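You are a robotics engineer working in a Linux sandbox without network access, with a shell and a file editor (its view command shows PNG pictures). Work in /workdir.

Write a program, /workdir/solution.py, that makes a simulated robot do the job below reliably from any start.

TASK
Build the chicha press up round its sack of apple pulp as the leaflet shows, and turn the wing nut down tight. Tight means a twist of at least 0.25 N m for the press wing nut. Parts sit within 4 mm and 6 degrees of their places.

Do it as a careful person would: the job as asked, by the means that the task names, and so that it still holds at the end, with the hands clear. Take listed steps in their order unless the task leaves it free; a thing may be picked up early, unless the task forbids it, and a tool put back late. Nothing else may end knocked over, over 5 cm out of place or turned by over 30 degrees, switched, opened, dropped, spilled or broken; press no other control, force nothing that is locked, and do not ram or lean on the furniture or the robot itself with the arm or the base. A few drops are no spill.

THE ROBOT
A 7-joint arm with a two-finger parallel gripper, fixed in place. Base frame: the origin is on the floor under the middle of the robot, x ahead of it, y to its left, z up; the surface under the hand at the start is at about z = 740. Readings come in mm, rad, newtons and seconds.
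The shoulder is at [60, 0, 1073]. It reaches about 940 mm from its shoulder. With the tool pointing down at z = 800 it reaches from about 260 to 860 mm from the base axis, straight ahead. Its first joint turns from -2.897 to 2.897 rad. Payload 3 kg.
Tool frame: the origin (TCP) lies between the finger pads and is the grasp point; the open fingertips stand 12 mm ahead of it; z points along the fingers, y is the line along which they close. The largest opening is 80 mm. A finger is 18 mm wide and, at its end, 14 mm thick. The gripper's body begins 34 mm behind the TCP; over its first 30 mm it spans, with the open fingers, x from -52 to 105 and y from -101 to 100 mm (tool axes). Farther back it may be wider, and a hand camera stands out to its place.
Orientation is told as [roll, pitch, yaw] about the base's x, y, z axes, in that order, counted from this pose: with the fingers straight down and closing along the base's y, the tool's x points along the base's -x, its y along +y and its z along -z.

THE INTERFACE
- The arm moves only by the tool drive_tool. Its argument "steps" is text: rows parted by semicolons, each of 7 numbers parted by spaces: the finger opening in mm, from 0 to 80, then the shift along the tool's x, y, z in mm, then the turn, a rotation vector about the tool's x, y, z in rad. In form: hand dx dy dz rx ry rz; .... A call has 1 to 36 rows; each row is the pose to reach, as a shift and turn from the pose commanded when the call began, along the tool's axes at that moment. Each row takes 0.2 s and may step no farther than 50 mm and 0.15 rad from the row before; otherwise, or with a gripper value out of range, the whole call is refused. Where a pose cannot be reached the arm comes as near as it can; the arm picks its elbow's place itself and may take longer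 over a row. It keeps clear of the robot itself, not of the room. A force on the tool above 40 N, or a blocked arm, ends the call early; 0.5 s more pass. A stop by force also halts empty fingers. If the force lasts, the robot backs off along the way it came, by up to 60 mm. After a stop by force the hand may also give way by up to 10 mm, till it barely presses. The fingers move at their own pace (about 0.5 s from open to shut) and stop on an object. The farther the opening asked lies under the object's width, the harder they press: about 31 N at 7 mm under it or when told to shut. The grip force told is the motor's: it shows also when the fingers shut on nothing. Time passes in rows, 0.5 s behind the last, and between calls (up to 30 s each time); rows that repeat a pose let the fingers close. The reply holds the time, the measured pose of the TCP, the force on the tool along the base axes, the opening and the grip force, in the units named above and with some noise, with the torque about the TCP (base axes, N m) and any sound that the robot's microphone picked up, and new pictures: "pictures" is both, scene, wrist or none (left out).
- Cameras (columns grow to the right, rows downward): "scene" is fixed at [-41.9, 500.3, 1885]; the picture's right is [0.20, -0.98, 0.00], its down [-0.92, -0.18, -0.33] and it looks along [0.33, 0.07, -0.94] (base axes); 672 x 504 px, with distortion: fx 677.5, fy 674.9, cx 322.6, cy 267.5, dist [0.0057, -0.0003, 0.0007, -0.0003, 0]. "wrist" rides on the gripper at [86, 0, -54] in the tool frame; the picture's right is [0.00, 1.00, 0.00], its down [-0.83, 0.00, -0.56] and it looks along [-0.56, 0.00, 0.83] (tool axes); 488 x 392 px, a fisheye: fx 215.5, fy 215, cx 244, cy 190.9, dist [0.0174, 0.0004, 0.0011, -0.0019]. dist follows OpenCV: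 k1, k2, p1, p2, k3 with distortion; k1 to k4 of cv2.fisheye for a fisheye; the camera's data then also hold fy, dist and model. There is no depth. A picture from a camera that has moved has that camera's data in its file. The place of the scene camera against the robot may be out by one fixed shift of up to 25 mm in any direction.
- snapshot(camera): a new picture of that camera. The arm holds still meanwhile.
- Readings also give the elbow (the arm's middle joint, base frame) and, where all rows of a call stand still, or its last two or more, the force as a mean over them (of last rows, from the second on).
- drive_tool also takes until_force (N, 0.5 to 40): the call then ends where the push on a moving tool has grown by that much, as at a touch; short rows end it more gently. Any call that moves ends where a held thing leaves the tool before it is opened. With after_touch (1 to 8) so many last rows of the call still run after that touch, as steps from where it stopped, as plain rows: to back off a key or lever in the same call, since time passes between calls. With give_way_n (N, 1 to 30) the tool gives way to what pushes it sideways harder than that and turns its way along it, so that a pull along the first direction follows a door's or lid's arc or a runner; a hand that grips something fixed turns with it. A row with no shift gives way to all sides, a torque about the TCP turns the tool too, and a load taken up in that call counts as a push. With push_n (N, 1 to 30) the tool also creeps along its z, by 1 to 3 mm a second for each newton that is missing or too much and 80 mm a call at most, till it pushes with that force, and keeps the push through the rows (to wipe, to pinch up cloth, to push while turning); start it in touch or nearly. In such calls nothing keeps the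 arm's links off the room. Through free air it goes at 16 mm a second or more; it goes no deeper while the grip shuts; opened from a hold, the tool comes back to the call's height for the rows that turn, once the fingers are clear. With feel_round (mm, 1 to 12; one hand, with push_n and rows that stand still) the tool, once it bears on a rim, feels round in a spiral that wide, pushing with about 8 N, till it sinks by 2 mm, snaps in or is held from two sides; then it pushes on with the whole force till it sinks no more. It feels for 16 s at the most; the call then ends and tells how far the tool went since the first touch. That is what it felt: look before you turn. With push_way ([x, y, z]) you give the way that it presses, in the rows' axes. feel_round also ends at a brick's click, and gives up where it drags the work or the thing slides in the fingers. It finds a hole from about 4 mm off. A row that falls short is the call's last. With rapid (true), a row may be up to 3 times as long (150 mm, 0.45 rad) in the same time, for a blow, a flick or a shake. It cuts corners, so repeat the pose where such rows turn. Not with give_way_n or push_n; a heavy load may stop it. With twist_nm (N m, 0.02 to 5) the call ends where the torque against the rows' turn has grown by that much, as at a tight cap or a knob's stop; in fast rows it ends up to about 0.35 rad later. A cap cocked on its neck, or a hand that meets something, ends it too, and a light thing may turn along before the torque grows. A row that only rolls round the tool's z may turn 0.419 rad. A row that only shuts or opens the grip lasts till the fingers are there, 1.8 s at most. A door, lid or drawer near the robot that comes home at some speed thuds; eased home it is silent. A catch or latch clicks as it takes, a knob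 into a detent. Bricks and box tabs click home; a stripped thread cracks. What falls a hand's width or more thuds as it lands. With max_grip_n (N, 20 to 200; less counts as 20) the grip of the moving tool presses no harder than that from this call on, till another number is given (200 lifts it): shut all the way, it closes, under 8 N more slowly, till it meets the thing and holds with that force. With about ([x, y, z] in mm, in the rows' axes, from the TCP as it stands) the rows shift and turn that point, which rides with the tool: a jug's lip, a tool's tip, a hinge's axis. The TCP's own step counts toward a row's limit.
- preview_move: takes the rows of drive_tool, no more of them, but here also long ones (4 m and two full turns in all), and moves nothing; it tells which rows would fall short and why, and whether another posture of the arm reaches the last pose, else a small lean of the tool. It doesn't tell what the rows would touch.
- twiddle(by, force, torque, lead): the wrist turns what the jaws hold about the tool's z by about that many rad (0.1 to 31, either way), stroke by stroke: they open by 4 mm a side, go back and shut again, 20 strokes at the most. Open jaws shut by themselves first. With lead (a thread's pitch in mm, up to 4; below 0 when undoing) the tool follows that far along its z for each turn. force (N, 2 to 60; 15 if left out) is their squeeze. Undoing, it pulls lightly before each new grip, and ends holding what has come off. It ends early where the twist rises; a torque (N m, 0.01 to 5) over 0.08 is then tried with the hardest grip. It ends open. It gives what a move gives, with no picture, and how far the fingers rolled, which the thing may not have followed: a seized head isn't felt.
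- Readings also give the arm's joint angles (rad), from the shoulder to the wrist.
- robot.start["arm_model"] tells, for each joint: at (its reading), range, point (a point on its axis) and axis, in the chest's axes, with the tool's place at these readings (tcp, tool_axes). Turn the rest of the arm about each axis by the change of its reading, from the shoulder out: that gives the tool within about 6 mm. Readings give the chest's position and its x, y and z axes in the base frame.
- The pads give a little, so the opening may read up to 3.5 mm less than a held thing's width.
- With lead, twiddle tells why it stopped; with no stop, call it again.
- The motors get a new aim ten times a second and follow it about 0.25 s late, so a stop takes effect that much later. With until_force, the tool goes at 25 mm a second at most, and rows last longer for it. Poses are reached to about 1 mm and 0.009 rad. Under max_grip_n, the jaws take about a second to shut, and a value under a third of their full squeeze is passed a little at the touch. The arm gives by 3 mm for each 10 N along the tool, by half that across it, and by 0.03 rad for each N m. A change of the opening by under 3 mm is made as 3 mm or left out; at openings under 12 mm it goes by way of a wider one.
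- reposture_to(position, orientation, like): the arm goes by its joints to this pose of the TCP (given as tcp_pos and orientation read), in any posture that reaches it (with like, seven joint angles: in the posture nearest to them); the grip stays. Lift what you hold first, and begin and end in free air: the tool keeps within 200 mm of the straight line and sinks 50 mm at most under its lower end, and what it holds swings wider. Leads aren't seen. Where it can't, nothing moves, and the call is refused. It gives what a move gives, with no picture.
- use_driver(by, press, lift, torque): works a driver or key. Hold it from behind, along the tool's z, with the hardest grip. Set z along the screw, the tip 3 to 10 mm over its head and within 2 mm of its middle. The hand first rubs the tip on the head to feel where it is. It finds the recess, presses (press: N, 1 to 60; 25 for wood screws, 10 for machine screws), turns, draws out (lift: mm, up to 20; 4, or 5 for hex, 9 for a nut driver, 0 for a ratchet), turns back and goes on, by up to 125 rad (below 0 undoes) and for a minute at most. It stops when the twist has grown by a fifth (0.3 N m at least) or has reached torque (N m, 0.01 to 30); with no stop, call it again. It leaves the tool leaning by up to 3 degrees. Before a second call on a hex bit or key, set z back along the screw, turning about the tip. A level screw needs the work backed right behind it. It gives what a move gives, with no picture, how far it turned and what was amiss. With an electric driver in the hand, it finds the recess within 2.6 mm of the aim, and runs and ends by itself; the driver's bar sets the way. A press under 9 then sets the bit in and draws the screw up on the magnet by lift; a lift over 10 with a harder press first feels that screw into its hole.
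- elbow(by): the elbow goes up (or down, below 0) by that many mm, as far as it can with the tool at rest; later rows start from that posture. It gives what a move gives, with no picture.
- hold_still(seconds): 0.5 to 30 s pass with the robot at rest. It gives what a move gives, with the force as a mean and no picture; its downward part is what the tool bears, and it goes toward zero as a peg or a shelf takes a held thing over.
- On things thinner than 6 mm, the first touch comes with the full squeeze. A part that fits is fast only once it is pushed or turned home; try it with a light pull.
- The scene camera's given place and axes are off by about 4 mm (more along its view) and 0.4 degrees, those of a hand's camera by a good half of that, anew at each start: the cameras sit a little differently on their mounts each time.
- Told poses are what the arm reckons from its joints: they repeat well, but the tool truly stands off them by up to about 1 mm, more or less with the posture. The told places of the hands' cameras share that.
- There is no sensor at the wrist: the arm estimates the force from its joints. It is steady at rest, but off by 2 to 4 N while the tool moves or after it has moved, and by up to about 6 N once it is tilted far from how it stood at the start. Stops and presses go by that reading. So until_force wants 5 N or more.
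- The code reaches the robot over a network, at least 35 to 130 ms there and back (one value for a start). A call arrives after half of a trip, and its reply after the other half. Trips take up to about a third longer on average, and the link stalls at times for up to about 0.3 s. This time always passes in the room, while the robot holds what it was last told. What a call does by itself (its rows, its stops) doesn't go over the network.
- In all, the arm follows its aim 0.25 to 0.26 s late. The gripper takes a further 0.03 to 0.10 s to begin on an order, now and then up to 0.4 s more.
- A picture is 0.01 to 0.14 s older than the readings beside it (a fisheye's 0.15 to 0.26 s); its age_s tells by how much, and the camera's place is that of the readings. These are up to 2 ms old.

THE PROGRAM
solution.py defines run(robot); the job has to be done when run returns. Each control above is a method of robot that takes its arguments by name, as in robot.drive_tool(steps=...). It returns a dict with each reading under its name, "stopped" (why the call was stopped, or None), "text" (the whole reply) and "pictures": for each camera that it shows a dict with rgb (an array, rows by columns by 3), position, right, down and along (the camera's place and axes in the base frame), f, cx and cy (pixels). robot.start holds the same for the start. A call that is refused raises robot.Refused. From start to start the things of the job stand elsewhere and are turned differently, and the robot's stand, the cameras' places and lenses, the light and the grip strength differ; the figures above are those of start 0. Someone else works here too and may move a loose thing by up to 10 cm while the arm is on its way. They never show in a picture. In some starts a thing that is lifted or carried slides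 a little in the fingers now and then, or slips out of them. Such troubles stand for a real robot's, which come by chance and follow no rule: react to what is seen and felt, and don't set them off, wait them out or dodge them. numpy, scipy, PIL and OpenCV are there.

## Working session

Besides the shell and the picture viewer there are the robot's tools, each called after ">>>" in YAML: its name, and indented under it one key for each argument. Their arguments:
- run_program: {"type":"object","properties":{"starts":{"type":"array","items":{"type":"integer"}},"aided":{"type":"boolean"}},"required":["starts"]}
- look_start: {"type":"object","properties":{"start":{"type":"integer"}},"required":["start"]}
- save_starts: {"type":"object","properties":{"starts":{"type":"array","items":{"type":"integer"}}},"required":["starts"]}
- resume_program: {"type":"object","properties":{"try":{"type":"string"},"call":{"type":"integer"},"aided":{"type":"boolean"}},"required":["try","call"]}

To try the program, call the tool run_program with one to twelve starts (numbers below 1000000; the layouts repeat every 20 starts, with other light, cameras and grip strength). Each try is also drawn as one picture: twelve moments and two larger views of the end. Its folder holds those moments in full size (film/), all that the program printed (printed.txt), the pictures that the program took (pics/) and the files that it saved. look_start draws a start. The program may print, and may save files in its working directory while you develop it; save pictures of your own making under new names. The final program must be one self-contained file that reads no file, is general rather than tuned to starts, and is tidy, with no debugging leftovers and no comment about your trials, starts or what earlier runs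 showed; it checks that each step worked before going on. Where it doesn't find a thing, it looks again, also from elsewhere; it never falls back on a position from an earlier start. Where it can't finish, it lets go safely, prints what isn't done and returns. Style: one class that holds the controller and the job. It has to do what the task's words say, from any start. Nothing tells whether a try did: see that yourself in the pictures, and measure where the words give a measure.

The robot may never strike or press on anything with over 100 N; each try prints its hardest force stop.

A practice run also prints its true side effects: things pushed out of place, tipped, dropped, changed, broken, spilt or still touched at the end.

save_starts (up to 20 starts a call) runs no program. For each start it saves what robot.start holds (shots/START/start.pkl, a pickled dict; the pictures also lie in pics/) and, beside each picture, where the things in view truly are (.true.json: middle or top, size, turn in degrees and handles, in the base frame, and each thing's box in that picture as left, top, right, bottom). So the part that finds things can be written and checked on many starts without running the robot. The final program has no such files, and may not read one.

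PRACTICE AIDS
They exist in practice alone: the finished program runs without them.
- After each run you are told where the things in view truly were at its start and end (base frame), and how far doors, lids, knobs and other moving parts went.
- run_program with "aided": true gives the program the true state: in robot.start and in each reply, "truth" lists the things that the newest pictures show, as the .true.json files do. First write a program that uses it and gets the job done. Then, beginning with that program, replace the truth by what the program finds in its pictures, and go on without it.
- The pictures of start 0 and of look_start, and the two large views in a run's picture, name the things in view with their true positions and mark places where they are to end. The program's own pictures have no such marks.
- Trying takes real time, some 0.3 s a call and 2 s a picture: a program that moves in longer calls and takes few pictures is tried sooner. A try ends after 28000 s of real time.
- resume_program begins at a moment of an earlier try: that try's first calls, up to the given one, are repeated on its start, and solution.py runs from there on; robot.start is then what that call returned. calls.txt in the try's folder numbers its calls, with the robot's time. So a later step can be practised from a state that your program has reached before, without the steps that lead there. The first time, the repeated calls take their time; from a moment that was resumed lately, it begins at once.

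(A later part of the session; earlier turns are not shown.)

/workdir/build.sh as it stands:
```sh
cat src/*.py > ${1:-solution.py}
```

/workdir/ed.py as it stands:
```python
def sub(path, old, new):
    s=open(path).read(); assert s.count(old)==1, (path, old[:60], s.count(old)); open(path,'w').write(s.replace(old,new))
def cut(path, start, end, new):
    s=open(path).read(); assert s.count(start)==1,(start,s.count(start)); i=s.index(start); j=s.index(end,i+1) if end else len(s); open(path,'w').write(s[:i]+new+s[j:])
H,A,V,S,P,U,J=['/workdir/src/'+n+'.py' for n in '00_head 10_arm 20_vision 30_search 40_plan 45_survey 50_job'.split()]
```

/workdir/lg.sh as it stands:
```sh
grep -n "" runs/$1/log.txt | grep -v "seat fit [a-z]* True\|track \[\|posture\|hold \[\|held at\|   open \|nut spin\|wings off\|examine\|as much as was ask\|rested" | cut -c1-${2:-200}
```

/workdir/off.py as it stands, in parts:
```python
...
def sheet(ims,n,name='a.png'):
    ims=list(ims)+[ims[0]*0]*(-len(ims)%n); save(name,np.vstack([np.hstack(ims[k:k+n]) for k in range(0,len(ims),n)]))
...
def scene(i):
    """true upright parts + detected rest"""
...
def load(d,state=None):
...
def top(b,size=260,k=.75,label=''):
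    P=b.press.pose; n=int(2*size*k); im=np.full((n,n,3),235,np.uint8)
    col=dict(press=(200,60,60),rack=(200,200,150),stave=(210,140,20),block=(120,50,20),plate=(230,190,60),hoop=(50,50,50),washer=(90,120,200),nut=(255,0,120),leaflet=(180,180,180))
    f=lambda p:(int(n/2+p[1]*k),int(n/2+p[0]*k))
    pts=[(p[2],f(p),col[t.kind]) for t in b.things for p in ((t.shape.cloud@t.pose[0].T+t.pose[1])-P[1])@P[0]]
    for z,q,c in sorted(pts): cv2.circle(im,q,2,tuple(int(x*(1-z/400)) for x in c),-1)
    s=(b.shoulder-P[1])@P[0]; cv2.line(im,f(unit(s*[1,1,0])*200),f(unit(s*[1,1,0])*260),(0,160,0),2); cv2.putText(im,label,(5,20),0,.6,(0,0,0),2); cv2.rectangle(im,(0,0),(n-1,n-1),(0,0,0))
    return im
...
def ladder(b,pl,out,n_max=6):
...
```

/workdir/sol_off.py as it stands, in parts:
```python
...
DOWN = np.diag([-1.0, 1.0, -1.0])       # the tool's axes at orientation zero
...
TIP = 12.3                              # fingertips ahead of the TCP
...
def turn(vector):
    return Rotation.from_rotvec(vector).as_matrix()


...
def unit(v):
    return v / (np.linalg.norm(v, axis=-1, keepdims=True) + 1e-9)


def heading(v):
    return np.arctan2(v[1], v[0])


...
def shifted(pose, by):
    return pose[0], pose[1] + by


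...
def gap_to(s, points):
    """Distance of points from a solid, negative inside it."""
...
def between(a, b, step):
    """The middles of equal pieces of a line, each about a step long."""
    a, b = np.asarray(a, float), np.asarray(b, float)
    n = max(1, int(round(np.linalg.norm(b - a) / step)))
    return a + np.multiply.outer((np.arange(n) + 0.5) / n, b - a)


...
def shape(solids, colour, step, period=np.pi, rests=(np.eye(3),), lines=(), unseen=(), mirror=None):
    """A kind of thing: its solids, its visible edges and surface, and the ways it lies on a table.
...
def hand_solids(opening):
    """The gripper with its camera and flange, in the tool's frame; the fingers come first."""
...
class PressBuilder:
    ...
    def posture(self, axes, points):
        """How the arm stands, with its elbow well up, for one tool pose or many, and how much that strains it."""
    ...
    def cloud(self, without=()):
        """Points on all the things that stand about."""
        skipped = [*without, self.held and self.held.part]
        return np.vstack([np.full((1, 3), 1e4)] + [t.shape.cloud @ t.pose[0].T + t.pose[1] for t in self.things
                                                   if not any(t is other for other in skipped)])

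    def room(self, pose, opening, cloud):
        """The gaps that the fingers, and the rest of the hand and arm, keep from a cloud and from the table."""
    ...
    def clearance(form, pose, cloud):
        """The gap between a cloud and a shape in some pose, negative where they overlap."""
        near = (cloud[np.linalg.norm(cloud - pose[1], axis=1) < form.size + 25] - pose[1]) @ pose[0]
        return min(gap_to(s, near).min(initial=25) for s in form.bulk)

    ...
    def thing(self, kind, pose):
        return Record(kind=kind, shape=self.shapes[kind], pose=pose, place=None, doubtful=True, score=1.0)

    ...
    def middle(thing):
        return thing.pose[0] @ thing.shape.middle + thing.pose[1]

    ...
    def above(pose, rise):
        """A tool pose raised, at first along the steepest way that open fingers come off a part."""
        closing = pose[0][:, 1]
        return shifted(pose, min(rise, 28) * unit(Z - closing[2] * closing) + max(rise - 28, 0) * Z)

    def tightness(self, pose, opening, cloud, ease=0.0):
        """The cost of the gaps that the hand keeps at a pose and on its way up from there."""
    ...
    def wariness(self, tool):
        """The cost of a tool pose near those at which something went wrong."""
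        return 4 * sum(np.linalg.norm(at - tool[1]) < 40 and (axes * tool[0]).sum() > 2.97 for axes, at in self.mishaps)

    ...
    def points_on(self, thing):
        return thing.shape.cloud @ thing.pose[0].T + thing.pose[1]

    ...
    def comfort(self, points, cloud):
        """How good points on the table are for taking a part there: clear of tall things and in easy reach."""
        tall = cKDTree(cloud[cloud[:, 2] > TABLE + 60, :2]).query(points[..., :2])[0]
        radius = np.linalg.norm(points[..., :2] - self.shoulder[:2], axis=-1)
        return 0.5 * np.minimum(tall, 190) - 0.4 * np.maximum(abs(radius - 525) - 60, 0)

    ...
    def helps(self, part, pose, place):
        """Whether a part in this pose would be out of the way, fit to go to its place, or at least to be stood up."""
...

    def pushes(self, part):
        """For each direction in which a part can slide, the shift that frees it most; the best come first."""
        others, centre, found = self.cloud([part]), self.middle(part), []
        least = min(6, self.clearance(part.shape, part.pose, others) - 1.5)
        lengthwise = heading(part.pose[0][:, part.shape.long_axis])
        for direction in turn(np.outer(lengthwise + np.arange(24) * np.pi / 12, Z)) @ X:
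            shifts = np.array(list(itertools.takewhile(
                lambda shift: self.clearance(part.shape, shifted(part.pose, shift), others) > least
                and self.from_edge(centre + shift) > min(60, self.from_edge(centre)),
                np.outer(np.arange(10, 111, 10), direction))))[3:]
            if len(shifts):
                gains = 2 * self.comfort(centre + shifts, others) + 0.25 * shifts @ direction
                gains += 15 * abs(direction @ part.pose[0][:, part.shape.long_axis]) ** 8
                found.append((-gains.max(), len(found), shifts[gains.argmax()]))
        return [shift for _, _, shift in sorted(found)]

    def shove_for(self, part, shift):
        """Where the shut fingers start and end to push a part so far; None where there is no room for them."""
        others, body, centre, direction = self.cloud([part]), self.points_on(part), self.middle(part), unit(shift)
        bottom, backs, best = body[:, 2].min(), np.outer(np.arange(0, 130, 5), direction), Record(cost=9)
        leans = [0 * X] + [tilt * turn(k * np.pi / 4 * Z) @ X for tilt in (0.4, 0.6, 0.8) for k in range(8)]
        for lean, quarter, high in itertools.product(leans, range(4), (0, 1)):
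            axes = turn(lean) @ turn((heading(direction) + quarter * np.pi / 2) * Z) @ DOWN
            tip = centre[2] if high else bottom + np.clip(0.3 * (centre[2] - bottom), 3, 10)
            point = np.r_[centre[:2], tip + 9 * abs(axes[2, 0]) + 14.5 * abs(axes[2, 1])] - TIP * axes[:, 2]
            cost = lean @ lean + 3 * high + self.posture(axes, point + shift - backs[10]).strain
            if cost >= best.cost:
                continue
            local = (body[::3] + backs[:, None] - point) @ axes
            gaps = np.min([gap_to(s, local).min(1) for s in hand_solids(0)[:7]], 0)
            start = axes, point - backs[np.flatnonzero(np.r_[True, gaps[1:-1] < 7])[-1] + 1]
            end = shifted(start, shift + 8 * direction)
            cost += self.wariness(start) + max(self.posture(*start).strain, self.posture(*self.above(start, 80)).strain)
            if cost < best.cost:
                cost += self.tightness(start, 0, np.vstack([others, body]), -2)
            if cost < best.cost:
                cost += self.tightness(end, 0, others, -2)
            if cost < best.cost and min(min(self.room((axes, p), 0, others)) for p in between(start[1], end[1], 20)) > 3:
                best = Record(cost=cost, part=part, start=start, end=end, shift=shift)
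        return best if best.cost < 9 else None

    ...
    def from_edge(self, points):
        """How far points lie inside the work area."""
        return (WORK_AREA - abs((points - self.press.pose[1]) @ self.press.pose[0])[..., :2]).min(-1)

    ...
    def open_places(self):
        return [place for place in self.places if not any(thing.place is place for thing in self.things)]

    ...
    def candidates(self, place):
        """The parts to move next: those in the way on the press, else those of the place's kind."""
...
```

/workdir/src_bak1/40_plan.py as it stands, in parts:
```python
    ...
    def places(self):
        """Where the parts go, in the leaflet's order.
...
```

```bash
cd /workdir && grep -n "PICK block" -A14 runs/027_start66/log.txt | cut -c1-220; grep -n "PICK block" -A10 runs/027_start61/log.txt | cut -c1-220; tail -22 runs/027_start66/log.txt | cut -c1-220
```

```text
152:PICK block [800.7 299.1 762.5]  cost 0.4 w22 open 35 tilt 0/0 drop 0 call 293 t 589.9 cpu 78
153-   track [-0.6 -0.2  0. ] [ 0.  -0.  -0.7] rate 0.86  true [('block', array([-0. ,  0.1, -0.5]), -114.0, 0)]
154-   track [-0.1 -0.   0. ] [ 0.  -0.  -0.1] rate 0.87  true [('block', array([ 0.1,  0.1, -0.5]), -114.0, 0)]
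155-   hold [-0.5 -0.  -0.7] [-0.  -0.6 -0.2] rate 0.84 call 303  true [('block', array([ 0.8,  0.3, -1. ]), -114.0, 1)]
156-   held at 21.1 joints [ 0.2  1.1  0.4  1.1 -0.4  1.1 -2.1]
157-   hold [-0.1 -0.  -0.1] [0.1 0.4 0. ] rate 0.79 call 306  true [('block', array([-1.2, -0.2, -0.5]), 90.0, 0)]
158-   hold [ 0.1 -0.  -0. ] [-0.  0.  0.] rate 0.78 call 308  true [('block', array([-0.7,  0.4, -0.8]), 90.0, 0)]
159-   open 27 at [616.  290.7 936.2] F [1.8, 1.8, 4.8] call 310
160-   put True call 312  true [(' hoop', array([ -1.3, -20.7, -12.5]), 61.0, 0), ('block', array([-0.3,  0.3, -0.5]), 90.0, 0)]
161-   seat fit block True [-0.3  0.6  0.3] [-0.1  0.1 -0.1] edges 0.74 
162-   seated, calls 1  true [(' hoop', array([ -1.3, -20.7, -12.5]), 61.0, 0), ('block', array([-0.3,  0.3, -0.5]), 90.0, 0)]
163:PICK block [628.2 -33.8 762.5]  cost 0.5 w22 open 35 tilt 0/0 drop 0 call 313 t 623.7 cpu 80
164-   track [-0.6  1.4  0. ] [-0.   0.  -0.1] rate 0.75  true [('block', array([ 0.4, -0.6, -0.5]), -11.0, 0)]
165-   track [0.3 0.4 0. ] [-0.  0. -0.] rate 0.77  true [('block', array([ 0.1, -1. , -0.5]), -11.0, 0)]
166-   hold [-1.1 -0.  -0.6] [ 0.  -0.4  0.1] rate 0.81 call 322  true [('block', array([-0.3, -2.2, -0.5]), -11.0, 0)]
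167-   held at 21.1 joints [-0.1  0.4 -0.   2.2  0.   0.6 -1.5]
168-   hold [-0.2  0.1 -0.4] [-0.3  1.2  0.1] rate 0.69 call 324  true [('block', array([ 2. ,  0.5, -1.2]), 89.0, 1)]
169-   hold [ 0.3 -0.   1.8] [ 0.2 -2.4 -0.1] rate 0.63 call 326  true [('block', array([ 2.6,  0.4, -0.2]), 90.0, 1)]
170-   open 27 at [618.4 248.8 936.8] F [1.3, 1.9, 4.1] call 329
171-   put True call 331  true [(' hoop', array([ -1.3,  21.3, -12.5]), 61.0, 0), ('block', array([ 3.7,  0.3, -0.5]), 90.0, 0)]
172-   seat fit block True [ 1.4 -0.  -0.2] [ 0.8 -1.1  0.2] edges 0.69 
173-   seated, calls 1  true [(' hoop', array([ -1.3,  21.3, -12.5]), 61.0, 0), ('block', array([ 3.7,  0.3, -0.5]), 90.0, 0)]
174-PICK washer [642.1  68.5 746. ]  cost 0.4 w56 open 69 tilt 0/0 drop 0 call 332 t 652.7 cpu 81
175-   track [ 0.9 -0.1  0. ] [-0.   0.   0.3] rate 0.87  true [('asher', array([-0.9,  0.6, -0. ]), -39.0, 0)]
176-   track [ 0.3 -0.2  0. ] [-0.   0.   0.9] rate 0.88  true [('asher', array([-1.2,  0.8, -0. ]), -39.0, 0)]
177-   hold [ 1.  -0.  -0.6] [ 0.1 -0.6 -0. ] rate 0.66 call 344  true [('asher', array([-1.5,  0.4, -1.6]), -40.0, 0)]
160:PICK block [788.4 202.7 762.5]  cost 2.1 w22 open 35 tilt 0/0 drop 0 call 290 t 563.0 cpu 75
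161-   track [-1.  -0.2  0. ] [0. 0. 0.] rate 0.84  true [('block', array([ 0.6,  0.5, -0.5]), 113.0, 0)]
162-   track [ 0.5 -0.   0. ] [ 0.  -0.  -0.1] rate 0.81  true [('block', array([ 0.1,  0.5, -0.5]), 113.0, 0)]
163-   hold [-0.2 -0.1 -0.5] [-0.2 -0.6 -0.5] rate 0.80 call 300  true [('block', array([ 0.6,  0.7, -0.3]), 114.0, 0)]
164-   held at 21.1 joints [ 0.2  0.8  0.1  1.4 -0.1  0.9 -3.2]
165-   hold [-0.1 -0.   0. ] [0.2 0.3 0.1] rate 0.66 call 302  true [('block', array([0.9, 0.7, 0. ]), 90.0, 1)]
166-   hold [ 0.1  0.  -0.2] [-0.  -0.1  0. ] rate 0.74 call 304  true [('block', array([ 0.2,  0. , -1. ]), 90.0, 0)]
167-     call 307 drive_tool stopped in row 9: the force on the tool changed by as much as was aske [] F [-0.6, 0.4, 1.8]
168-   open 27 at [550.4 240.7 936.4] F [-0.6, 0.4, 1.8] call 307
169-   put True call 309  true [(' hoop', array([ -1.1, -19.4, -12.5]), 99.0, 0), ('block', array([ 0.9,  0.6, -0.5]), 90.0, 0)]
170-   seat fit block True [ 0.3  0.3 -0.1] [-1.2  0.1  1.3] edges 0.73 
--
172:PICK block [ 356.6 -135.6  762.5]  cost 0.5 w22 open 35 tilt 0/0 drop 0 call 310 t 595.1 cpu 77
173-   track [-0.2  0.7  0. ] [0.  0.  0.3] rate 0.79  true [('block', array([-0.4, -0. , -0.5]), -161.0, 0)]
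174-   track [-0.2  0.4  0. ] [0. 0. 0.] rate 0.80  true [('block', array([-0.2, -0.4, -0.5]), -161.0, 0)]
175-   hold [-3.1  0.  -1. ] [ 0.7  0.4 -0.7] rate 0.82 call 320  true [('block', array([ 0.3, -0.9, -1. ]), -160.0, 1)]
176-   held at 21.1 joints [-0.2 -0.  -0.4  2.9 -0.   0.3 -2.4]
177-   hold [ 0.1  0.1 -0.3] [0.2 0.5 0. ] rate 0.80 call 322  true [('block', array([ 1.3,  0.2, -1.6]), -90.0, 1)]
178-   hold [ 0.1  0.  -0.1] [-0.2 -0.1  0.1] rate 0.72 call 324  true [('block', array([ 1.2,  0.1, -0.7]), -90.0, 1)]
179-     call 327 drive_tool stopped in row 7: the force on the tool changed by as much as was aske [] F [-1.5, 0.5, 0.9]
180-   open 27 at [619.5 198.  936.8] F [-1.5, 0.5, 0.9] call 327
181-   put True call 329  true [('block', array([ 2.8, -0.4, -0.5]), -90.0, 0)]
182-   seat fit block True [ 0.7 -0.3 -0.2] [ 0.6 -0.6 -0. ] edges 0.54 
   open 70 at [580.4 269.3 965.3] F [1.2, -1.0, -0.7] call 1022
  wings off 1.25 z 208.0 -> 207.7 yaw 1.139
  nut spin 0.04 False call 1030 t 1542.7 z 225.6 yaw -2.988 q7 -2.94 F [1.9, 1.1, -0.1] T [0.02, 0.16, -0.04] w 69.7
  nut spin 0.04 False call 1031 t 1543.7 z 225.6 yaw -3.028 q7 -2.90 F [2.3, 1.3, -1.3] T [0.28, 0.13, -0.06] w 69.7
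  nut spin 0.04 False call 1032 t 1544.7 z 225.6 yaw -3.068 q7 -2.87 F [2.1, 1.9, -2.1] T [0.27, 0.12, 0.1] w 69.7
  nut spin 0.04 False call 1033 t 1545.7 z 225.7 yaw -3.109 q7 -2.83 F [0.8, 0.4, -1.4] T [0.17, 0.14, -0.04] w 69.7
  nut spin 0.04 False call 1034 t 1546.7 z 225.8 yaw 3.136 q7 -2.79 F [2.1, 1.1, 0.4] T [0.05, 0.13, -0.07] w 69.7
  nut spin 0.04 False call 1035 t 1547.7 z 225.8 yaw 3.096 q7 -2.75 F [1.2, 0.0, 0.6] T [0.19, 0.3, 0.05] w 70.0
  nut spin 0.04 False call 1036 t 1548.7 z 225.8 yaw 3.080 q7 -2.73 F [1.1, 0.0, -0.3] T [0.24, 0.15, 0.78] w 69.7
  nut spin 0.04 False call 1037 t 1549.7 z 225.8 yaw 3.044 q7 -2.69 F [3.3, -0.1, -0.9] T [0.25, 0.23, 0.78] w 70.0
  nut spin -0.15 False call 1038 t 1551.1 z 225.9 yaw -3.115 q7 -2.81 F [0.4, 0.0, -1.2] T [0.37, 0.01, -0.01] w 69.7
   open 70 at [580.3 269.8 965.9] F [0.4, 0.0, -1.2] call 1038
TIGHT 1040 1553.4
   (posture) [ 0.6  0.  -0.6 -0.   0.1  0.  -0.1] 1043
   (posture) [ 0.7  0.1 -0.7 -0.   0.2  0.  -0.2] 1045
   (posture) [ 0.9  0.1 -0.9 -0.   0.2  0.  -0.2] 1047
   (posture) [ 1.   0.2 -1.1 -0.   0.4  0.  -0.2] 1049
   seat fit block True [-0.7  0.1  0.7] [-0.4 -0.   0.1] edges 0.68  true [(' hoop', array([ -1.3, -20.7, -12.5]), 61.0, 0), ('block', array([-0.3,  0.3, -0.5]), 90.0, 0)]
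   seat fit nut False [-0.4 -0.1 -0. ] [-0.1 -0.  -2.6] edges 0.57  true [('asher', array([  0.7,   0.3, -21.7]), 68.0, 0)]
   seat fit hoop True [-1.4  0.2  1. ] [-0.4  0.1 -0.4] edges 0.77  true [(' hoop', array([-1.3,  0.3,  0.5]), 61.0, 0), ('block', array([-0.3, 21.3, 12.5]), 90.0, 0), ('block', array([  3.7, -20.7,  12.5]), 90.0, 0)]
   seat fit washer True [0.2 0.3 1.9] [-0.1  0.3  0. ] edges 0.76  true [('asher', array([0.7, 0.3, 0. ]), 68.0, 0)]
END 1051 1573.4 cpu 107
```

```bash
cd /workdir && export OMP_NUM_THREADS=1 OPENBLAS_NUM_THREADS=1 && cp -r src src_bak5 && ls runs/027_start60/*.pkl | tail -8 && bash lg.sh 027_start60 190 | grep -v "   put True\|seated, calls" | sed -n 8,34p; ls v/stuck*
```

```text
runs/027_start60/state_0120.pkl
runs/027_start60/state_0142.pkl
runs/027_start60/state_0161.pkl
runs/027_start60/state_0180.pkl
runs/027_start60/state_0196.pkl
runs/027_start60/state_0215.pkl
runs/027_start60/state_0243.pkl
runs/027_start60/truth.pkl
43:PICK stave [368.8 690.  797.5]  cost 5.1 w32 open 45 tilt 8/8 drop 13 call 102 t 219.2 cpu 53
46:     call 110 drive_tool stopped in row 4: the held thing left the tool; the commanded pose is  [] F [-2.2, 1.0, -0.7]
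47:  !! pick the stave did not get through (stopped in row 4: the held thing left the tool; the commanded pose is now the measured one) | call 110
48:RECOVER held True 0.0 at [367.8 690.3 905.7] call 110
49: inspect [367.8 690.3 770. ] before: missing stave:1 | low [('stave', 0.82, array([172., 428., 760.]))]
50:   -> missing  | low [('stave', 0.82, array([172., 428., 760.]))] call 120
51:PICK stave [166.5 356.9 797.5]  cost 5.1 w32 open 45 tilt 8/8 drop 13 call 120 t 258.9 cpu 60
62:PICK stave [311.8 704.9 797.5]  cost 5.1 w32 open 45 tilt 8/8 drop 13 call 142 t 304.0 cpu 64
73:PICK stave [225.9 759.3 797.5]  cost 5.1 w32 open 45 tilt 8/8 drop 13 call 161 t 337.1 cpu 68
85:PICK stave [272.5 800.4 797.5]  cost 6.1 w32 open 45 tilt 22/22 drop 13 call 180 t 371.4 cpu 71
88:     call 187 drive_tool stopped in row 4: the held thing left the tool; the commanded pose is  [] F [-1.1, 1.8, -1.1]
89:  !! pick the stave did not get through (stopped in row 4: the held thing left the tool; the commanded pose is now the measured one) | call 187
90:RECOVER held True 0.0 at [270.  798.7 891.5] call 187
91: inspect [270.  798.7 770. ] before: missing stave:1 | low [('stave', 0.82, array([172., 428., 760.]))]
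92:   -> missing  | low [('stave', 0.82, array([172., 428., 760.]))] call 196
93:PICK stave [266.4 800.4 797.5]  cost 6.2 w32 open 45 tilt 22/22 drop 13 call 196 t 404.8 cpu 77
104:PICK stave [157.3 839.1 797.5]  cost 6.9 w11 open 24 tilt 45/45 drop 0 call 215 t 437.6 cpu 78
114: survey press 233
126:   -> press: open 9 missing  | low [('stave', 0.82, array([172., 428., 760.]))] call 243
128:PICK stave [172.3 427.5 760.1]  cost 12.7 w32 open 45 tilt 30/60 drop 13 call 243 t 492.9 cpu 81
140:RECOVER held False 37.1 at [358.7 429.5 966.1] call 264
141: survey press 265
152:   -> press: open 8 missing  | low [] call 276
153: inspect [358.7 429.5 770. ] before: missing  | low []
154:   -> missing  | low [] call 284
155:RECOVER held False 79.9 at [ 387.   468.8 1014.9] call 284
156: survey press 285
v/stuck_1_35.pkl
v/stuck_1_47.pkl
v/stuck_1_54.pkl
v/stuck_1_68.pkl
v/stuck_2_17.pkl
v/stuck_2_25.pkl
v/stuck_2_33.pkl
v/stuck_2_61.pkl
```

```bash
cd /workdir && export OMP_NUM_THREADS=1 OPENBLAS_NUM_THREADS=1 && cat > t49.py <<'E'
from off import *
def stuck(f):
    if f=='60':
        b=load('027_start60','0264'); return b,b.open_places()[0]
    i,k,st=pickle.load(open(f,'rb')); b=scene(i); b.things=[]
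    for kind,p,pl in st:
        t=b.thing(kind,p); t.place=None if pl is None else b.places[pl]; b.things.append(t)
        if kind=='press': b.press=t
    return b,b.places[k]
FILES=['60']+sorted(glob.glob('/workdir/v/stuck_*.pkl'))
if __name__=='__main__':
    ims=[]
    for f in FILES:
        b,pl=stuck(f); x=b.candidates(pl)[0]; m=b.middle(x)
        print(f[-14:],x.kind,((m-b.press.pose[1])@b.press.pose[0]).round(),'r',np.hypot(*(m-b.shoulder)[:2]).round(),x.pose[0][2].round(1))
        ims.append(top(b,330,.7,f[-12:]+' '+x.kind))
    sheet(ims,3)
E
python3 t49.py
```

```text
60 stave [-191.  -44.    5.] r 757.0 [ 0.  1. -0.]
stuck_1_35.pkl stave [ -67. -108.    6.] r 714.0 [-0. -1.  0.]
stuck_1_47.pkl nut [111.  34.  14.] r 451.0 [0. 0. 1.]
stuck_1_54.pkl nut [-134.   62.   18.] r 737.0 [-0.  1. -0.]
stuck_1_68.pkl nut [-92. -91.  14.] r 713.0 [0. 0. 1.]
stuck_2_17.pkl washer [-140.  -53.    6.] r 739.0 [0. 0. 1.]
stuck_2_25.pkl stave [-136.  -26.   16.] r 695.0 [ 1. -0.  0.]
stuck_2_33.pkl nut [118.  21.  14.] r 461.0 [ 0.  0. -1.]
stuck_2_61.pkl nut [-141.  -68.   14.] r 765.0 [0. 0. 1.]
```

View /workdir/v/a.png

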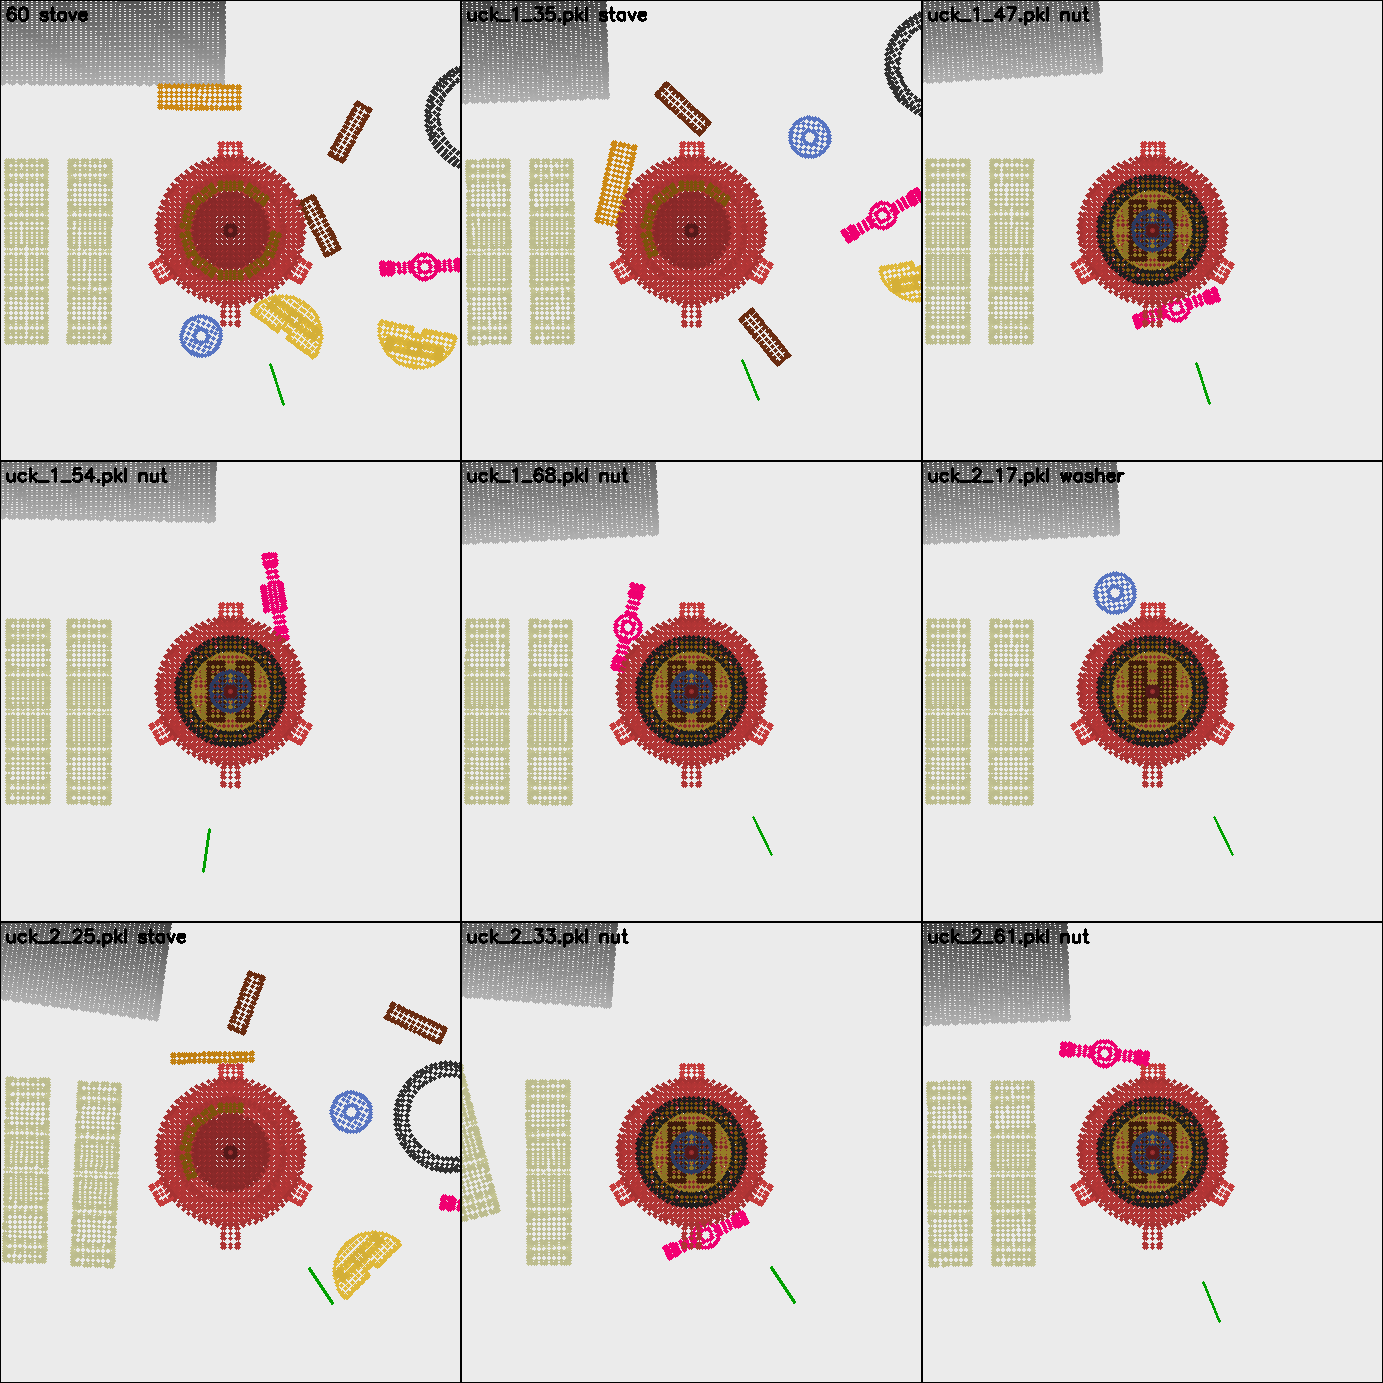

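```bash
cd /workdir && export OMP_NUM_THREADS=1 OPENBLAS_NUM_THREADS=1 && cat > t50.py <<'E'
from t49 import *
def why(self, part, shift):
        others, body, centre, direction = self.cloud([part]), self.points_on(part), self.middle(part), unit(shift)
        bottom, backs = body[:, 2].min(), np.outer(np.arange(0, 130, 5), direction); out=[]
        leans = [0 * X] + [tilt * turn(k * np.pi / 4 * Z) @ X for tilt in (0.2,0.4, 0.6, 0.8) for k in range(8)]
        for lean, quarter, high in itertools.product(leans, range(4), (0,)):
            axes = turn(lean) @ turn((heading(direction) + quarter * np.pi / 2) * Z) @ DOWN
            tip = centre[2] if high else bottom + np.clip(0.3 * (centre[2] - bottom), 3, 10)
            point = np.r_[centre[:2], tip + 9 * abs(axes[2, 0]) + 14.5 * abs(axes[2, 1])] - TIP * axes[:, 2]
            local = (body[::3] + backs[:, None] - point) @ axes
            gaps = np.min([gap_to(s, local).min(1) for s in hand_solids(0)[:7]], 0)
            start = axes, point - backs[np.flatnonzero(np.r_[True, gaps[1:-1] < 7])[-1] + 1]
            end = shifted(start, shift + 8 * direction)
            st=[float(self.posture(*p).strain) for p in (start,self.above(start,80),end)]
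            r=[*self.room(start,0,np.vstack([others,body])),*self.room(end,0,others)]
            out.append((min(r)-min(max(st),30)*.2,np.linalg.norm(lean).round(1),quarter,np.round(st,1),np.round(r,1),self.tightness(start,0,np.vstack([others,body]),-2)))
        return sorted(out,key=lambda o:-o[0])[:3]
for f in FILES[:int(sys.argv[1])]:
    b,pl=stuck(f); x=b.candidates(pl)[0]; P=b.press.pose
    print(f,x.kind,'clear',b.clearance(x.shape,x.pose,b.cloud([x])))
    for s in b.pushes(x)[:5]:
        print('  ',(s@P[0])[:2].round())
        for o in why(b,x,s)[:2]: print('       ',*o[1:])
E
python3 t50.py 9
```

```text
60 stave clear 1.8597357326729018
   [  1. 110.]
        0.2 1 [0.6 0.  0. ] [ 5.5 -0.7  5.5 -1.7] inf
        0.2 3 [0.6 0.  0. ] [ 5.5 -5.4  5.5 -0.2] inf
   [ 29. 106.]
        0.2 3 [inf 2.5 0. ] [-5.7 -7.9  5.5 -4.5] inf
        0.6 0 [1.2 0.2 0. ] [ -7.9 -15.5   5.5 -11.6] inf
   [ 54. -96.]
        0.0 3 [2.4 0.5 0. ] [ 5.5 -2.1  5.5 -2.5] inf
        0.2 3 [inf inf 0.3] [ 5.5  4.8  5.5 -3.5] 1.4690232388228708
   [ 70. -71.]
        0.0 1 [6.2 3.6 0.9] [-6.4 -7.1  5.5 -7.6] inf
        0.2 1 [inf inf 3.1] [-5.5 -8.3  5.5 -8. ] inf
   [46. 78.]
        0.8 2 [4.8 2.9 0. ] [ -5.8 -14.9   5.5 -14.6] inf
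        0.8 0 [4.9 3.  0. ] [ -5.8 -14.9   5.5  -2.1] inf
/workdir/v/stuck_1_35.pkl stave clear 5.839210626752905
   [ 53. -28.]
        0.2 1 [5.1 3.9 0.7] [5.5 2.2 5.5 0.7] inf
        0.6 3 [inf inf inf] [5.5 4.2 5.5 4.9] 1.8329967222649302
   [ 49. -11.]
        0.2 1 [inf inf 3.6] [5.5 7.4 5.5 1.9] 0.546506432737854
        0.4 2 [inf inf inf] [ 5.5  6.2  5.5 -0.4] 0.8318667950556284
   [ 30. -27.]
        0.2 1 [4.9 2.7 0.4] [ 5.5 -1.8  5.5  1.3] inf
        0.2 1 [0. 0. 0.] [ 5.5 -3.   5.5 -0.6] inf
   [-88.  19.]
        0.2 3 [2.3 2.2 3.6] [5.5 1.8 5.5 2.1] inf
        0.4 3 [4.6 4.7 inf] [5.5 4.9 5.5 8.6] 1.3833871603776382
   [-70.  -3.]
        0.4 3 [5.3 5.3 4.4] [-1.  -3.   5.5 -1.8] inf
        0.4 3 [1.5 1.4 2.3] [-1.  -2.9  5.2 -5.4] inf
/workdir/v/stuck_1_47.pkl nut clear 0.3248098513700981
   [  35. -104.]
        0.8 1 [inf inf inf] [6.7 3.7 4.3 1.3] inf
        0.2 3 [0. 0. 0.] [ 6.7  0.8 -5.6 -5.2] inf
   [ 61. -92.]
        0.4 3 [0.  0.  1.2] [ 1.7  7.6 -2.8  4.9] inf
        0.4 3 [0.4 0.  1.4] [ 6.7  1.8  0.4 -3.1] inf
   [ -7. 110.]
        0.2 1 [0. 0. 0.] [ 6.7 -2.2  6.7 -3.8] inf
        0.4 1 [0.  0.1 2.3] [ 6.7 -1.3  6.7 -4.3] inf
   [ 22. 108.]
        0.4 1 [0.  0.  3.3] [-1.1 -8.8  6.7 -0.7] inf
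        0.2 1 [0. 0. 0.] [ -6.3 -10.    6.7  -9.2] inf
   [ 75. -66.]
        0.4 3 [0.  0.  1.5] [-3.3 -2.9  5.7 -3.5] inf
        0.6 3 [0.1 0.  1.2] [-4.5 -0.7  5.7 -2.4] inf
/workdir/v/stuck_1_54.pkl nut clear 1.3156585133010097
   [ 40. 102.]
        0.2 3 [3.4 1.3 0.1] [7.9 4.3 7.9 2.8] 1.7917158781201066
        0.6 1 [inf inf inf] [ 7.9 15.5  7.9 15.8] 0.0
   [65. 88.]
        0.4 2 [3.  2.5 0. ] [ 6.7 -0.4  7.9 -1.5] inf
        0.4 0 [3.  2.5 0. ] [ 6.7 -0.4  7.9 -1.5] inf
   [ 12. 109.]
        0.6 1 [inf inf inf] [ 7.  12.1  7.9 25. ] 1.4237547643100494
        0.2 3 [0.1 0.  0.6] [ 7.9 -1.1  7.9 -0.1] inf
   [-16. 109.]
        0.6 2 [inf inf inf] [ 7.   2.1  7.9 12.5] inf
        0.6 0 [inf inf inf] [ 7.   2.1  7.9 13. ] inf
   [-44. 101.]
        0.6 0 [inf inf inf] [ 4.3 -0.7  7.9 -0.7] inf
        0.6 2 [inf inf inf] [ 4.3 -0.7  7.9 -0.7] inf
/workdir/v/stuck_1_68.pkl nut clear 3.3626064015338706
   [ 97. -52.]
        0.2 1 [5.9 3.4 0.2] [ 6.6 -1.6  6.7 -1.4] inf
        0.4 1 [inf inf 3.3] [ 6.7 -1.6  6.7  0.2] inf
   [ 58. -55.]
        0.2 1 [2.5 1.1 0.1] [6.7 3.7 6.7 1.5] inf
        0.6 3 [inf inf inf] [ 6.7 10.1  6.7  1.5] 0.0
   [ 32. -51.]
        0.4 1 [inf inf inf] [6.7 1.5 6.7 6. ] inf
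        0.6 3 [inf inf inf] [ 6.7  3.1  6.7 -1.7] inf
   [ 17. -57.]
        0.4 1 [4.3 2.1 inf] [ 6.7  3.5  6.7 -0.6] inf
        0.6 1 [0. 0. 0.] [  6.7  -2.5   6.7 -11.1] inf
   [-68.  16.]
        0.4 3 [3.4 3.5 4.6] [6.7 0.8 4.4 3.3] inf
        0.4 3 [0.9 0.9 1.7] [ 4.4  1.   6.7 -0.9] inf
/workdir/v/stuck_2_17.pkl washer clear 13.407124432303007
   [ 11. -99.]
        0.6 3 [inf inf inf] [ 5.5 18.7  5.5  9.9] 0.0
        0.6 3 [inf 1.7 inf] [ 5.5  2.5  5.5 -2.1] inf
   [ 32. -84.]
        0.6 3 [inf inf inf] [ 5.5 14.2  5.5 10.3] 0.0
        0.6 3 [inf inf inf] [ 5.5  7.   5.5 11.6] 0.5960312197638644
   [-47.  65.]
        0.6 1 [inf inf inf] [5.5 5.3 5.5 6.6] 1.195721897256107
        0.6 1 [inf inf inf] [2.1 0.1 5.5 5.1] inf
   [ 59. -81.]
        0.6 3 [inf inf inf] [5.5 4.9 5.5 0.1] 1.4382548509864506
        0.6 3 [inf inf inf] [ 5.5 -0.2  5.5  5.5] inf
   [-14. -89.]
        0.6 3 [inf inf inf] [ 5.5  5.3  5.5 -0.4] inf
        0.8 3 [inf inf inf] [ 5.5 -4.   5.5 -4. ] inf
/workdir/v/stuck_2_25.pkl stave clear 6.256397529482065
   [ -2. 110.]
        0.2 1 [1.7 0.4 0. ] [ 7.2  9.1  3.9 -9.7] 0.0
        0.2 3 [0. 0. 0.] [  7.3 -10.1   3.4  -5.4] inf
   [-25.  86.]
        0.2 3 [0. 0. 0.] [-0.8 -0.1  7.3 -1.9] inf
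        0.2 3 [0. 0. 0.] [ 7.3 -4.8  7.3  1.9] inf
   [   2. -110.]
        0.2 1 [0. 0. 0.] [7.3 4.1 7.3 6.5] 1.872626514149058
        0.4 1 [0. 0. 0.] [7.1 6.5 7.3 3.3] 0.7611389970637832
   [-21.  34.]
        0.4 3 [0.7 0.  0.4] [ 7.3 -0.5  7.3 -2.8] inf
        0.6 1 [inf inf inf] [6.3 5.1 7.3 0.3] 1.2759531872058587
   [-14. -58.]
        0.6 1 [0.1 0.  0. ] [ 7.3 -5.3  1.3 -6.4] inf
        0.6 3 [0. 0. 0.] [ 7.3 15.5  5.  -8.3] 0.0
/workdir/v/stuck_2_33.pkl nut clear 4.05871302218484
   [ 70. -84.]
        0.6 3 [1.5 0.2 0.7] [ 0.3  3.9 -1.9 -0.9] inf
        0.4 3 [1.  0.  2.2] [-0.5  1.4 -1.8 -0.4] inf
   [  46. -100.]
        0.8 1 [inf inf inf] [ 6.7 11.   3.9  9.3] 0.0
        0.2 3 [0. 0. 0.] [ 6.7 -4.3 -6.8 -4.9] inf
   [ 65. -46.]
        0.8 3 [4.2 1.5 3.5] [-6.7 -9.6  6.7 -9.6] inf
        0.8 1 [4.2 1.5 3.5] [ -6.7 -12.    6.7  -7.4] inf
   [ 66. -24.]
        0.4 3 [0.3 0.  0.1] [ -7.9 -15.2   6.1 -15.9] inf
        0.4 1 [0.3 0.  0.1] [ -7.9 -15.2   6.1 -15.9] inf
   [70. -6.]
        0.2 2 [0. 0. 0.] [ -7.6 -15.2   6.7  11. ] inf
        0.4 2 [0.5 0.  4.1] [ -6.9 -14.8   6.7  20.1] inf
/workdir/v/stuck_2_61.pkl nut clear 6.980799437356067
   [-17. 109.]
        0.6 1 [inf inf inf] [6.7 7.4 6.7 8.5] 0.46684517833011935
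        0.4 1 [inf inf inf] [ 6.7  8.8  6.7 -2.3] 0.06522926544179128
   [  17. -109.]
        0.4 3 [inf inf inf] [ 6.7  7.2  6.7 -4.5] inf
        0.4 1 [inf inf inf] [ 6.7  7.2  6.7 -4.5] 0.5505692454093918
   [-44. 101.]
        0.6 1 [inf inf inf] [ 6.7  7.8  6.7 -0.5] 0.3618717712306044
        0.6 1 [inf inf inf] [-4.8  2.1  6.7  8.9] inf
   [ 32. -73.]
        0.6 3 [inf inf inf] [ 6.7  5.5  6.7 -0.3] 1.049749563012867
        0.6 3 [inf inf inf] [ 6.7 20.8  6.7 -3.6] 0.0
   [ -4. -40.]
        0.6 1 [inf inf inf] [ 6.7 10.6  6.7 10.6] 0.0
        0.6 3 [inf inf inf] [6.7 4.9 6.7 4.7] inf
```

```bash
cd /workdir && export OMP_NUM_THREADS=1 OPENBLAS_NUM_THREADS=1 && cat > p1.py <<'E'
from ed import *
cut(P,'    def pushes(self, part):',None,'''    def pushes(self, part):
        """Shifts by which a part can slide, a short one and the best one each way; those that free it most come first."""
        others, centre, found = self.cloud([part]), self.middle(part), []
        least = min(6, self.clearance(part.shape, part.pose, others) - 1.5)
        lengthwise = part.pose[0][:, part.shape.long_axis]
        for direction in turn(np.outer(heading(lengthwise) + np.arange(24) * np.pi / 12, Z)) @ X:
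            shifts = np.array(list(itertools.takewhile(
                lambda shift: self.clearance(part.shape, shifted(part.pose, shift), others) > least
                and self.from_edge(centre + shift) > min(60, self.from_edge(centre)),
                np.outer(np.arange(10, 111, 10), direction))))[2:]
            if len(shifts):
                gains = 2 * self.comfort(centre + shifts, others) + 0.25 * shifts @ direction
                gains += 15 * abs(direction @ lengthwise) ** 8
                found += [(gains[k], shifts[k]) for k in {0, gains.argmax()}]
        return [shift for _, shift in sorted(found, key=lambda pair: -pair[0])]

    def shove_with(self, part, shift, cloud, angles, high, limit):
        """The push by shut fingers that are leant (two angles) and spun in this way, if it costs less than a limit."""
        body, centre, direction = self.points_on(part), self.middle(part), unit(shift)
        axes = turn(angles * (1, 1, 0)) @ turn((heading(direction) + angles[2]) * Z) @ DOWN
        bottom, backs = body[:, 2].min(), np.outer(np.arange(0, 130, 5), direction)
        tip = centre[2] if high else bottom + np.clip(0.3 * (centre[2] - bottom), 3, 10)
        point = np.r_[centre[:2], tip + 9 * abs(axes[2, 0]) + 14.5 * abs(axes[2, 1])] - TIP * axes[:, 2]
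        local = (body[::3] + backs[:, None] - point) @ axes
        gaps = np.min([gap_to(s, local).min(1) for s in hand_solids(0)[:7]], 0)
        start = axes, point - backs[np.flatnonzero(np.r_[True, gaps[1:-1] < 7])[-1] + 1]
        end = shifted(start, shift + 8 * direction)
        way = [start, end, *(self.above(start, rise) for rise in (20, 50, 80)),
               *((axes, point) for point in between(start[1], end[1], 25))]
        arm = self.posture(*map(np.array, zip(*way)))
        cost = (angles[:2] @ angles[:2] + abs(np.sin(2 * angles[2])) + 3 * high + self.wariness(start)
                + min(arm.strain.max(), 10 + max(arm.reach.max() - 700, 0) / 2))
        least = np.inf
        for pose in way:
            least = np.minimum(least, self.room(pose, 0, cloud))
            total = cost + np.maximum((3.5, 5) - least, 0) @ (3, 2)
            if total >= limit:
                return None
        return Record(cost=total, part=part, start=start, end=end, shift=shift, angles=angles, high=high)

    def shove_for(self, part, shift):
        """Where the shut fingers start and end to push a part so far; None where there is no room for them."""
        cloud, found = self.cloud([part]), []
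        cloud = cloud[np.linalg.norm((cloud - self.middle(part))[:, :2], axis=1) < 450]
        leans = [0 * X] + [tilt * turn(k * np.pi / 4 * Z) @ X for tilt in (0.25, 0.55) for k in range(8)]
        for quarter in range(4):
            best = Record(cost=40)
            for high, lean in itertools.product((0, 1), leans):
                best = self.shove_with(part, shift, cloud, lean + quarter * np.pi / 2 * Z, high, best.cost) or best
            for spread in np.geomspace(0.2, 0.03, 40 * (2 < best.cost < 40)):
                angles = best.angles + spread * self.random.normal(size=3)
                best = self.shove_with(part, shift, cloud, angles, best.high, best.cost) or best
            found.append(best)
        return min((shove for shove in found if shove.cost < 9), key=lambda shove: shove.cost, default=None)

    def plan_shove(self, part, place):
        """The push that frees a part, or else the one that gives it most room; or None."""
        first = None
        for shove in itertools.islice(filter(None, (self.shove_for(part, shift) for shift in self.pushes(part))), 6):
            if self.helps(part, shifted(part.pose, shove.shift), place):
                return shove
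            first = first or shove
        return first
''')
E
python3 p1.py && cat > t51.py <<'E'
from t49 import *
for f in FILES[int(sys.argv[1])::2]:
    b,pl=stuck(f); out=[]; t=time.time(); ok=ladder(b,pl,out); print('  ' if ok else '!!',f[-12:],' '.join(out),'%.0fs'%(time.time()-t),flush=True)
E
python3 -c "import off"; export NOBUILD=1; (python3 t51.py 0 > o1.txt 2>&1 &  python3 t51.py 1 > o2.txt 2>&1; wait); cat o1.txt o2.txt
```

```text
Still running in the background as job /tmp/bash_jobs.1000/450bc8f6cc18 (pid 9454).
```

```bash
cd /workdir && cat o1.txt o2.txt
```

```text
   60 stave SHOVE([ 0. 30.] tilt 24 34s) stave SHOVE([ 21. -21.] tilt 31 43s) stave SHOVE([-15.  58.] tilt 7 25s) stave PARK(11 w32 t30,59 z1 4s) s5(t8 w32 d13) 111s
   uck_1_47.pkl nut SHOVE([ 10. -28.] tilt 15 72s) nut SHOVE([ 10. -28.] tilt 19 68s) nut PARK(17 w36 t10,10 z1 3s) n0(t0 w36 d0) 143s
   uck_1_68.pkl nut SHOVE([ 58. -55.] tilt 14 59s) nut SHOVE([110.   4.] tilt 21 48s) nut SHOVE([110.   4.] tilt 26 18s) n0(t0 w36 d0) 125s
   uck_2_25.pkl stave SHOVE([   2. -110.] tilt 12 33s) stave SHOVE([ 17. -58.] tilt 7 24s) stave PARK(2 w11 t0,0 z0 1s) stave PARK(9 w11 t29,59 z1 3s) s5(t7 w32 d13) 63s
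!! uck_1_35.pkl stave SHOVE([ 53. -28.] tilt 17 20s) stave SHOVE([40.  2.] tilt 31 25s) stave SHOVE([-30.  -1.] tilt 14 10s) stave SHOVE([30.  1.] tilt 18 17s) stave SHOVE([-30.  -1.] tilt 14 11s) stave SHOVE([30.  1.] tilt 33 21s) LOOP 104s
   uck_1_54.pkl nut SHOVE([ 40. 102.] tilt 11 54s) nut TIP(19 w13 t30,19 39->0 0s) n0(t0 w36 d0) 55s
   uck_2_17.pkl washer SHOVE([  3. -30.] tilt 28 58s) w7(t10 w56 d0) 62s
   uck_2_33.pkl nut SHOVE([ 13. -27.] tilt 15 61s) nut TIP(21 w36 t44,48 89->90 2s) nut PARK(23 w13 t42,48 z1 0s) n0(t0 w36 d0) 63s
```

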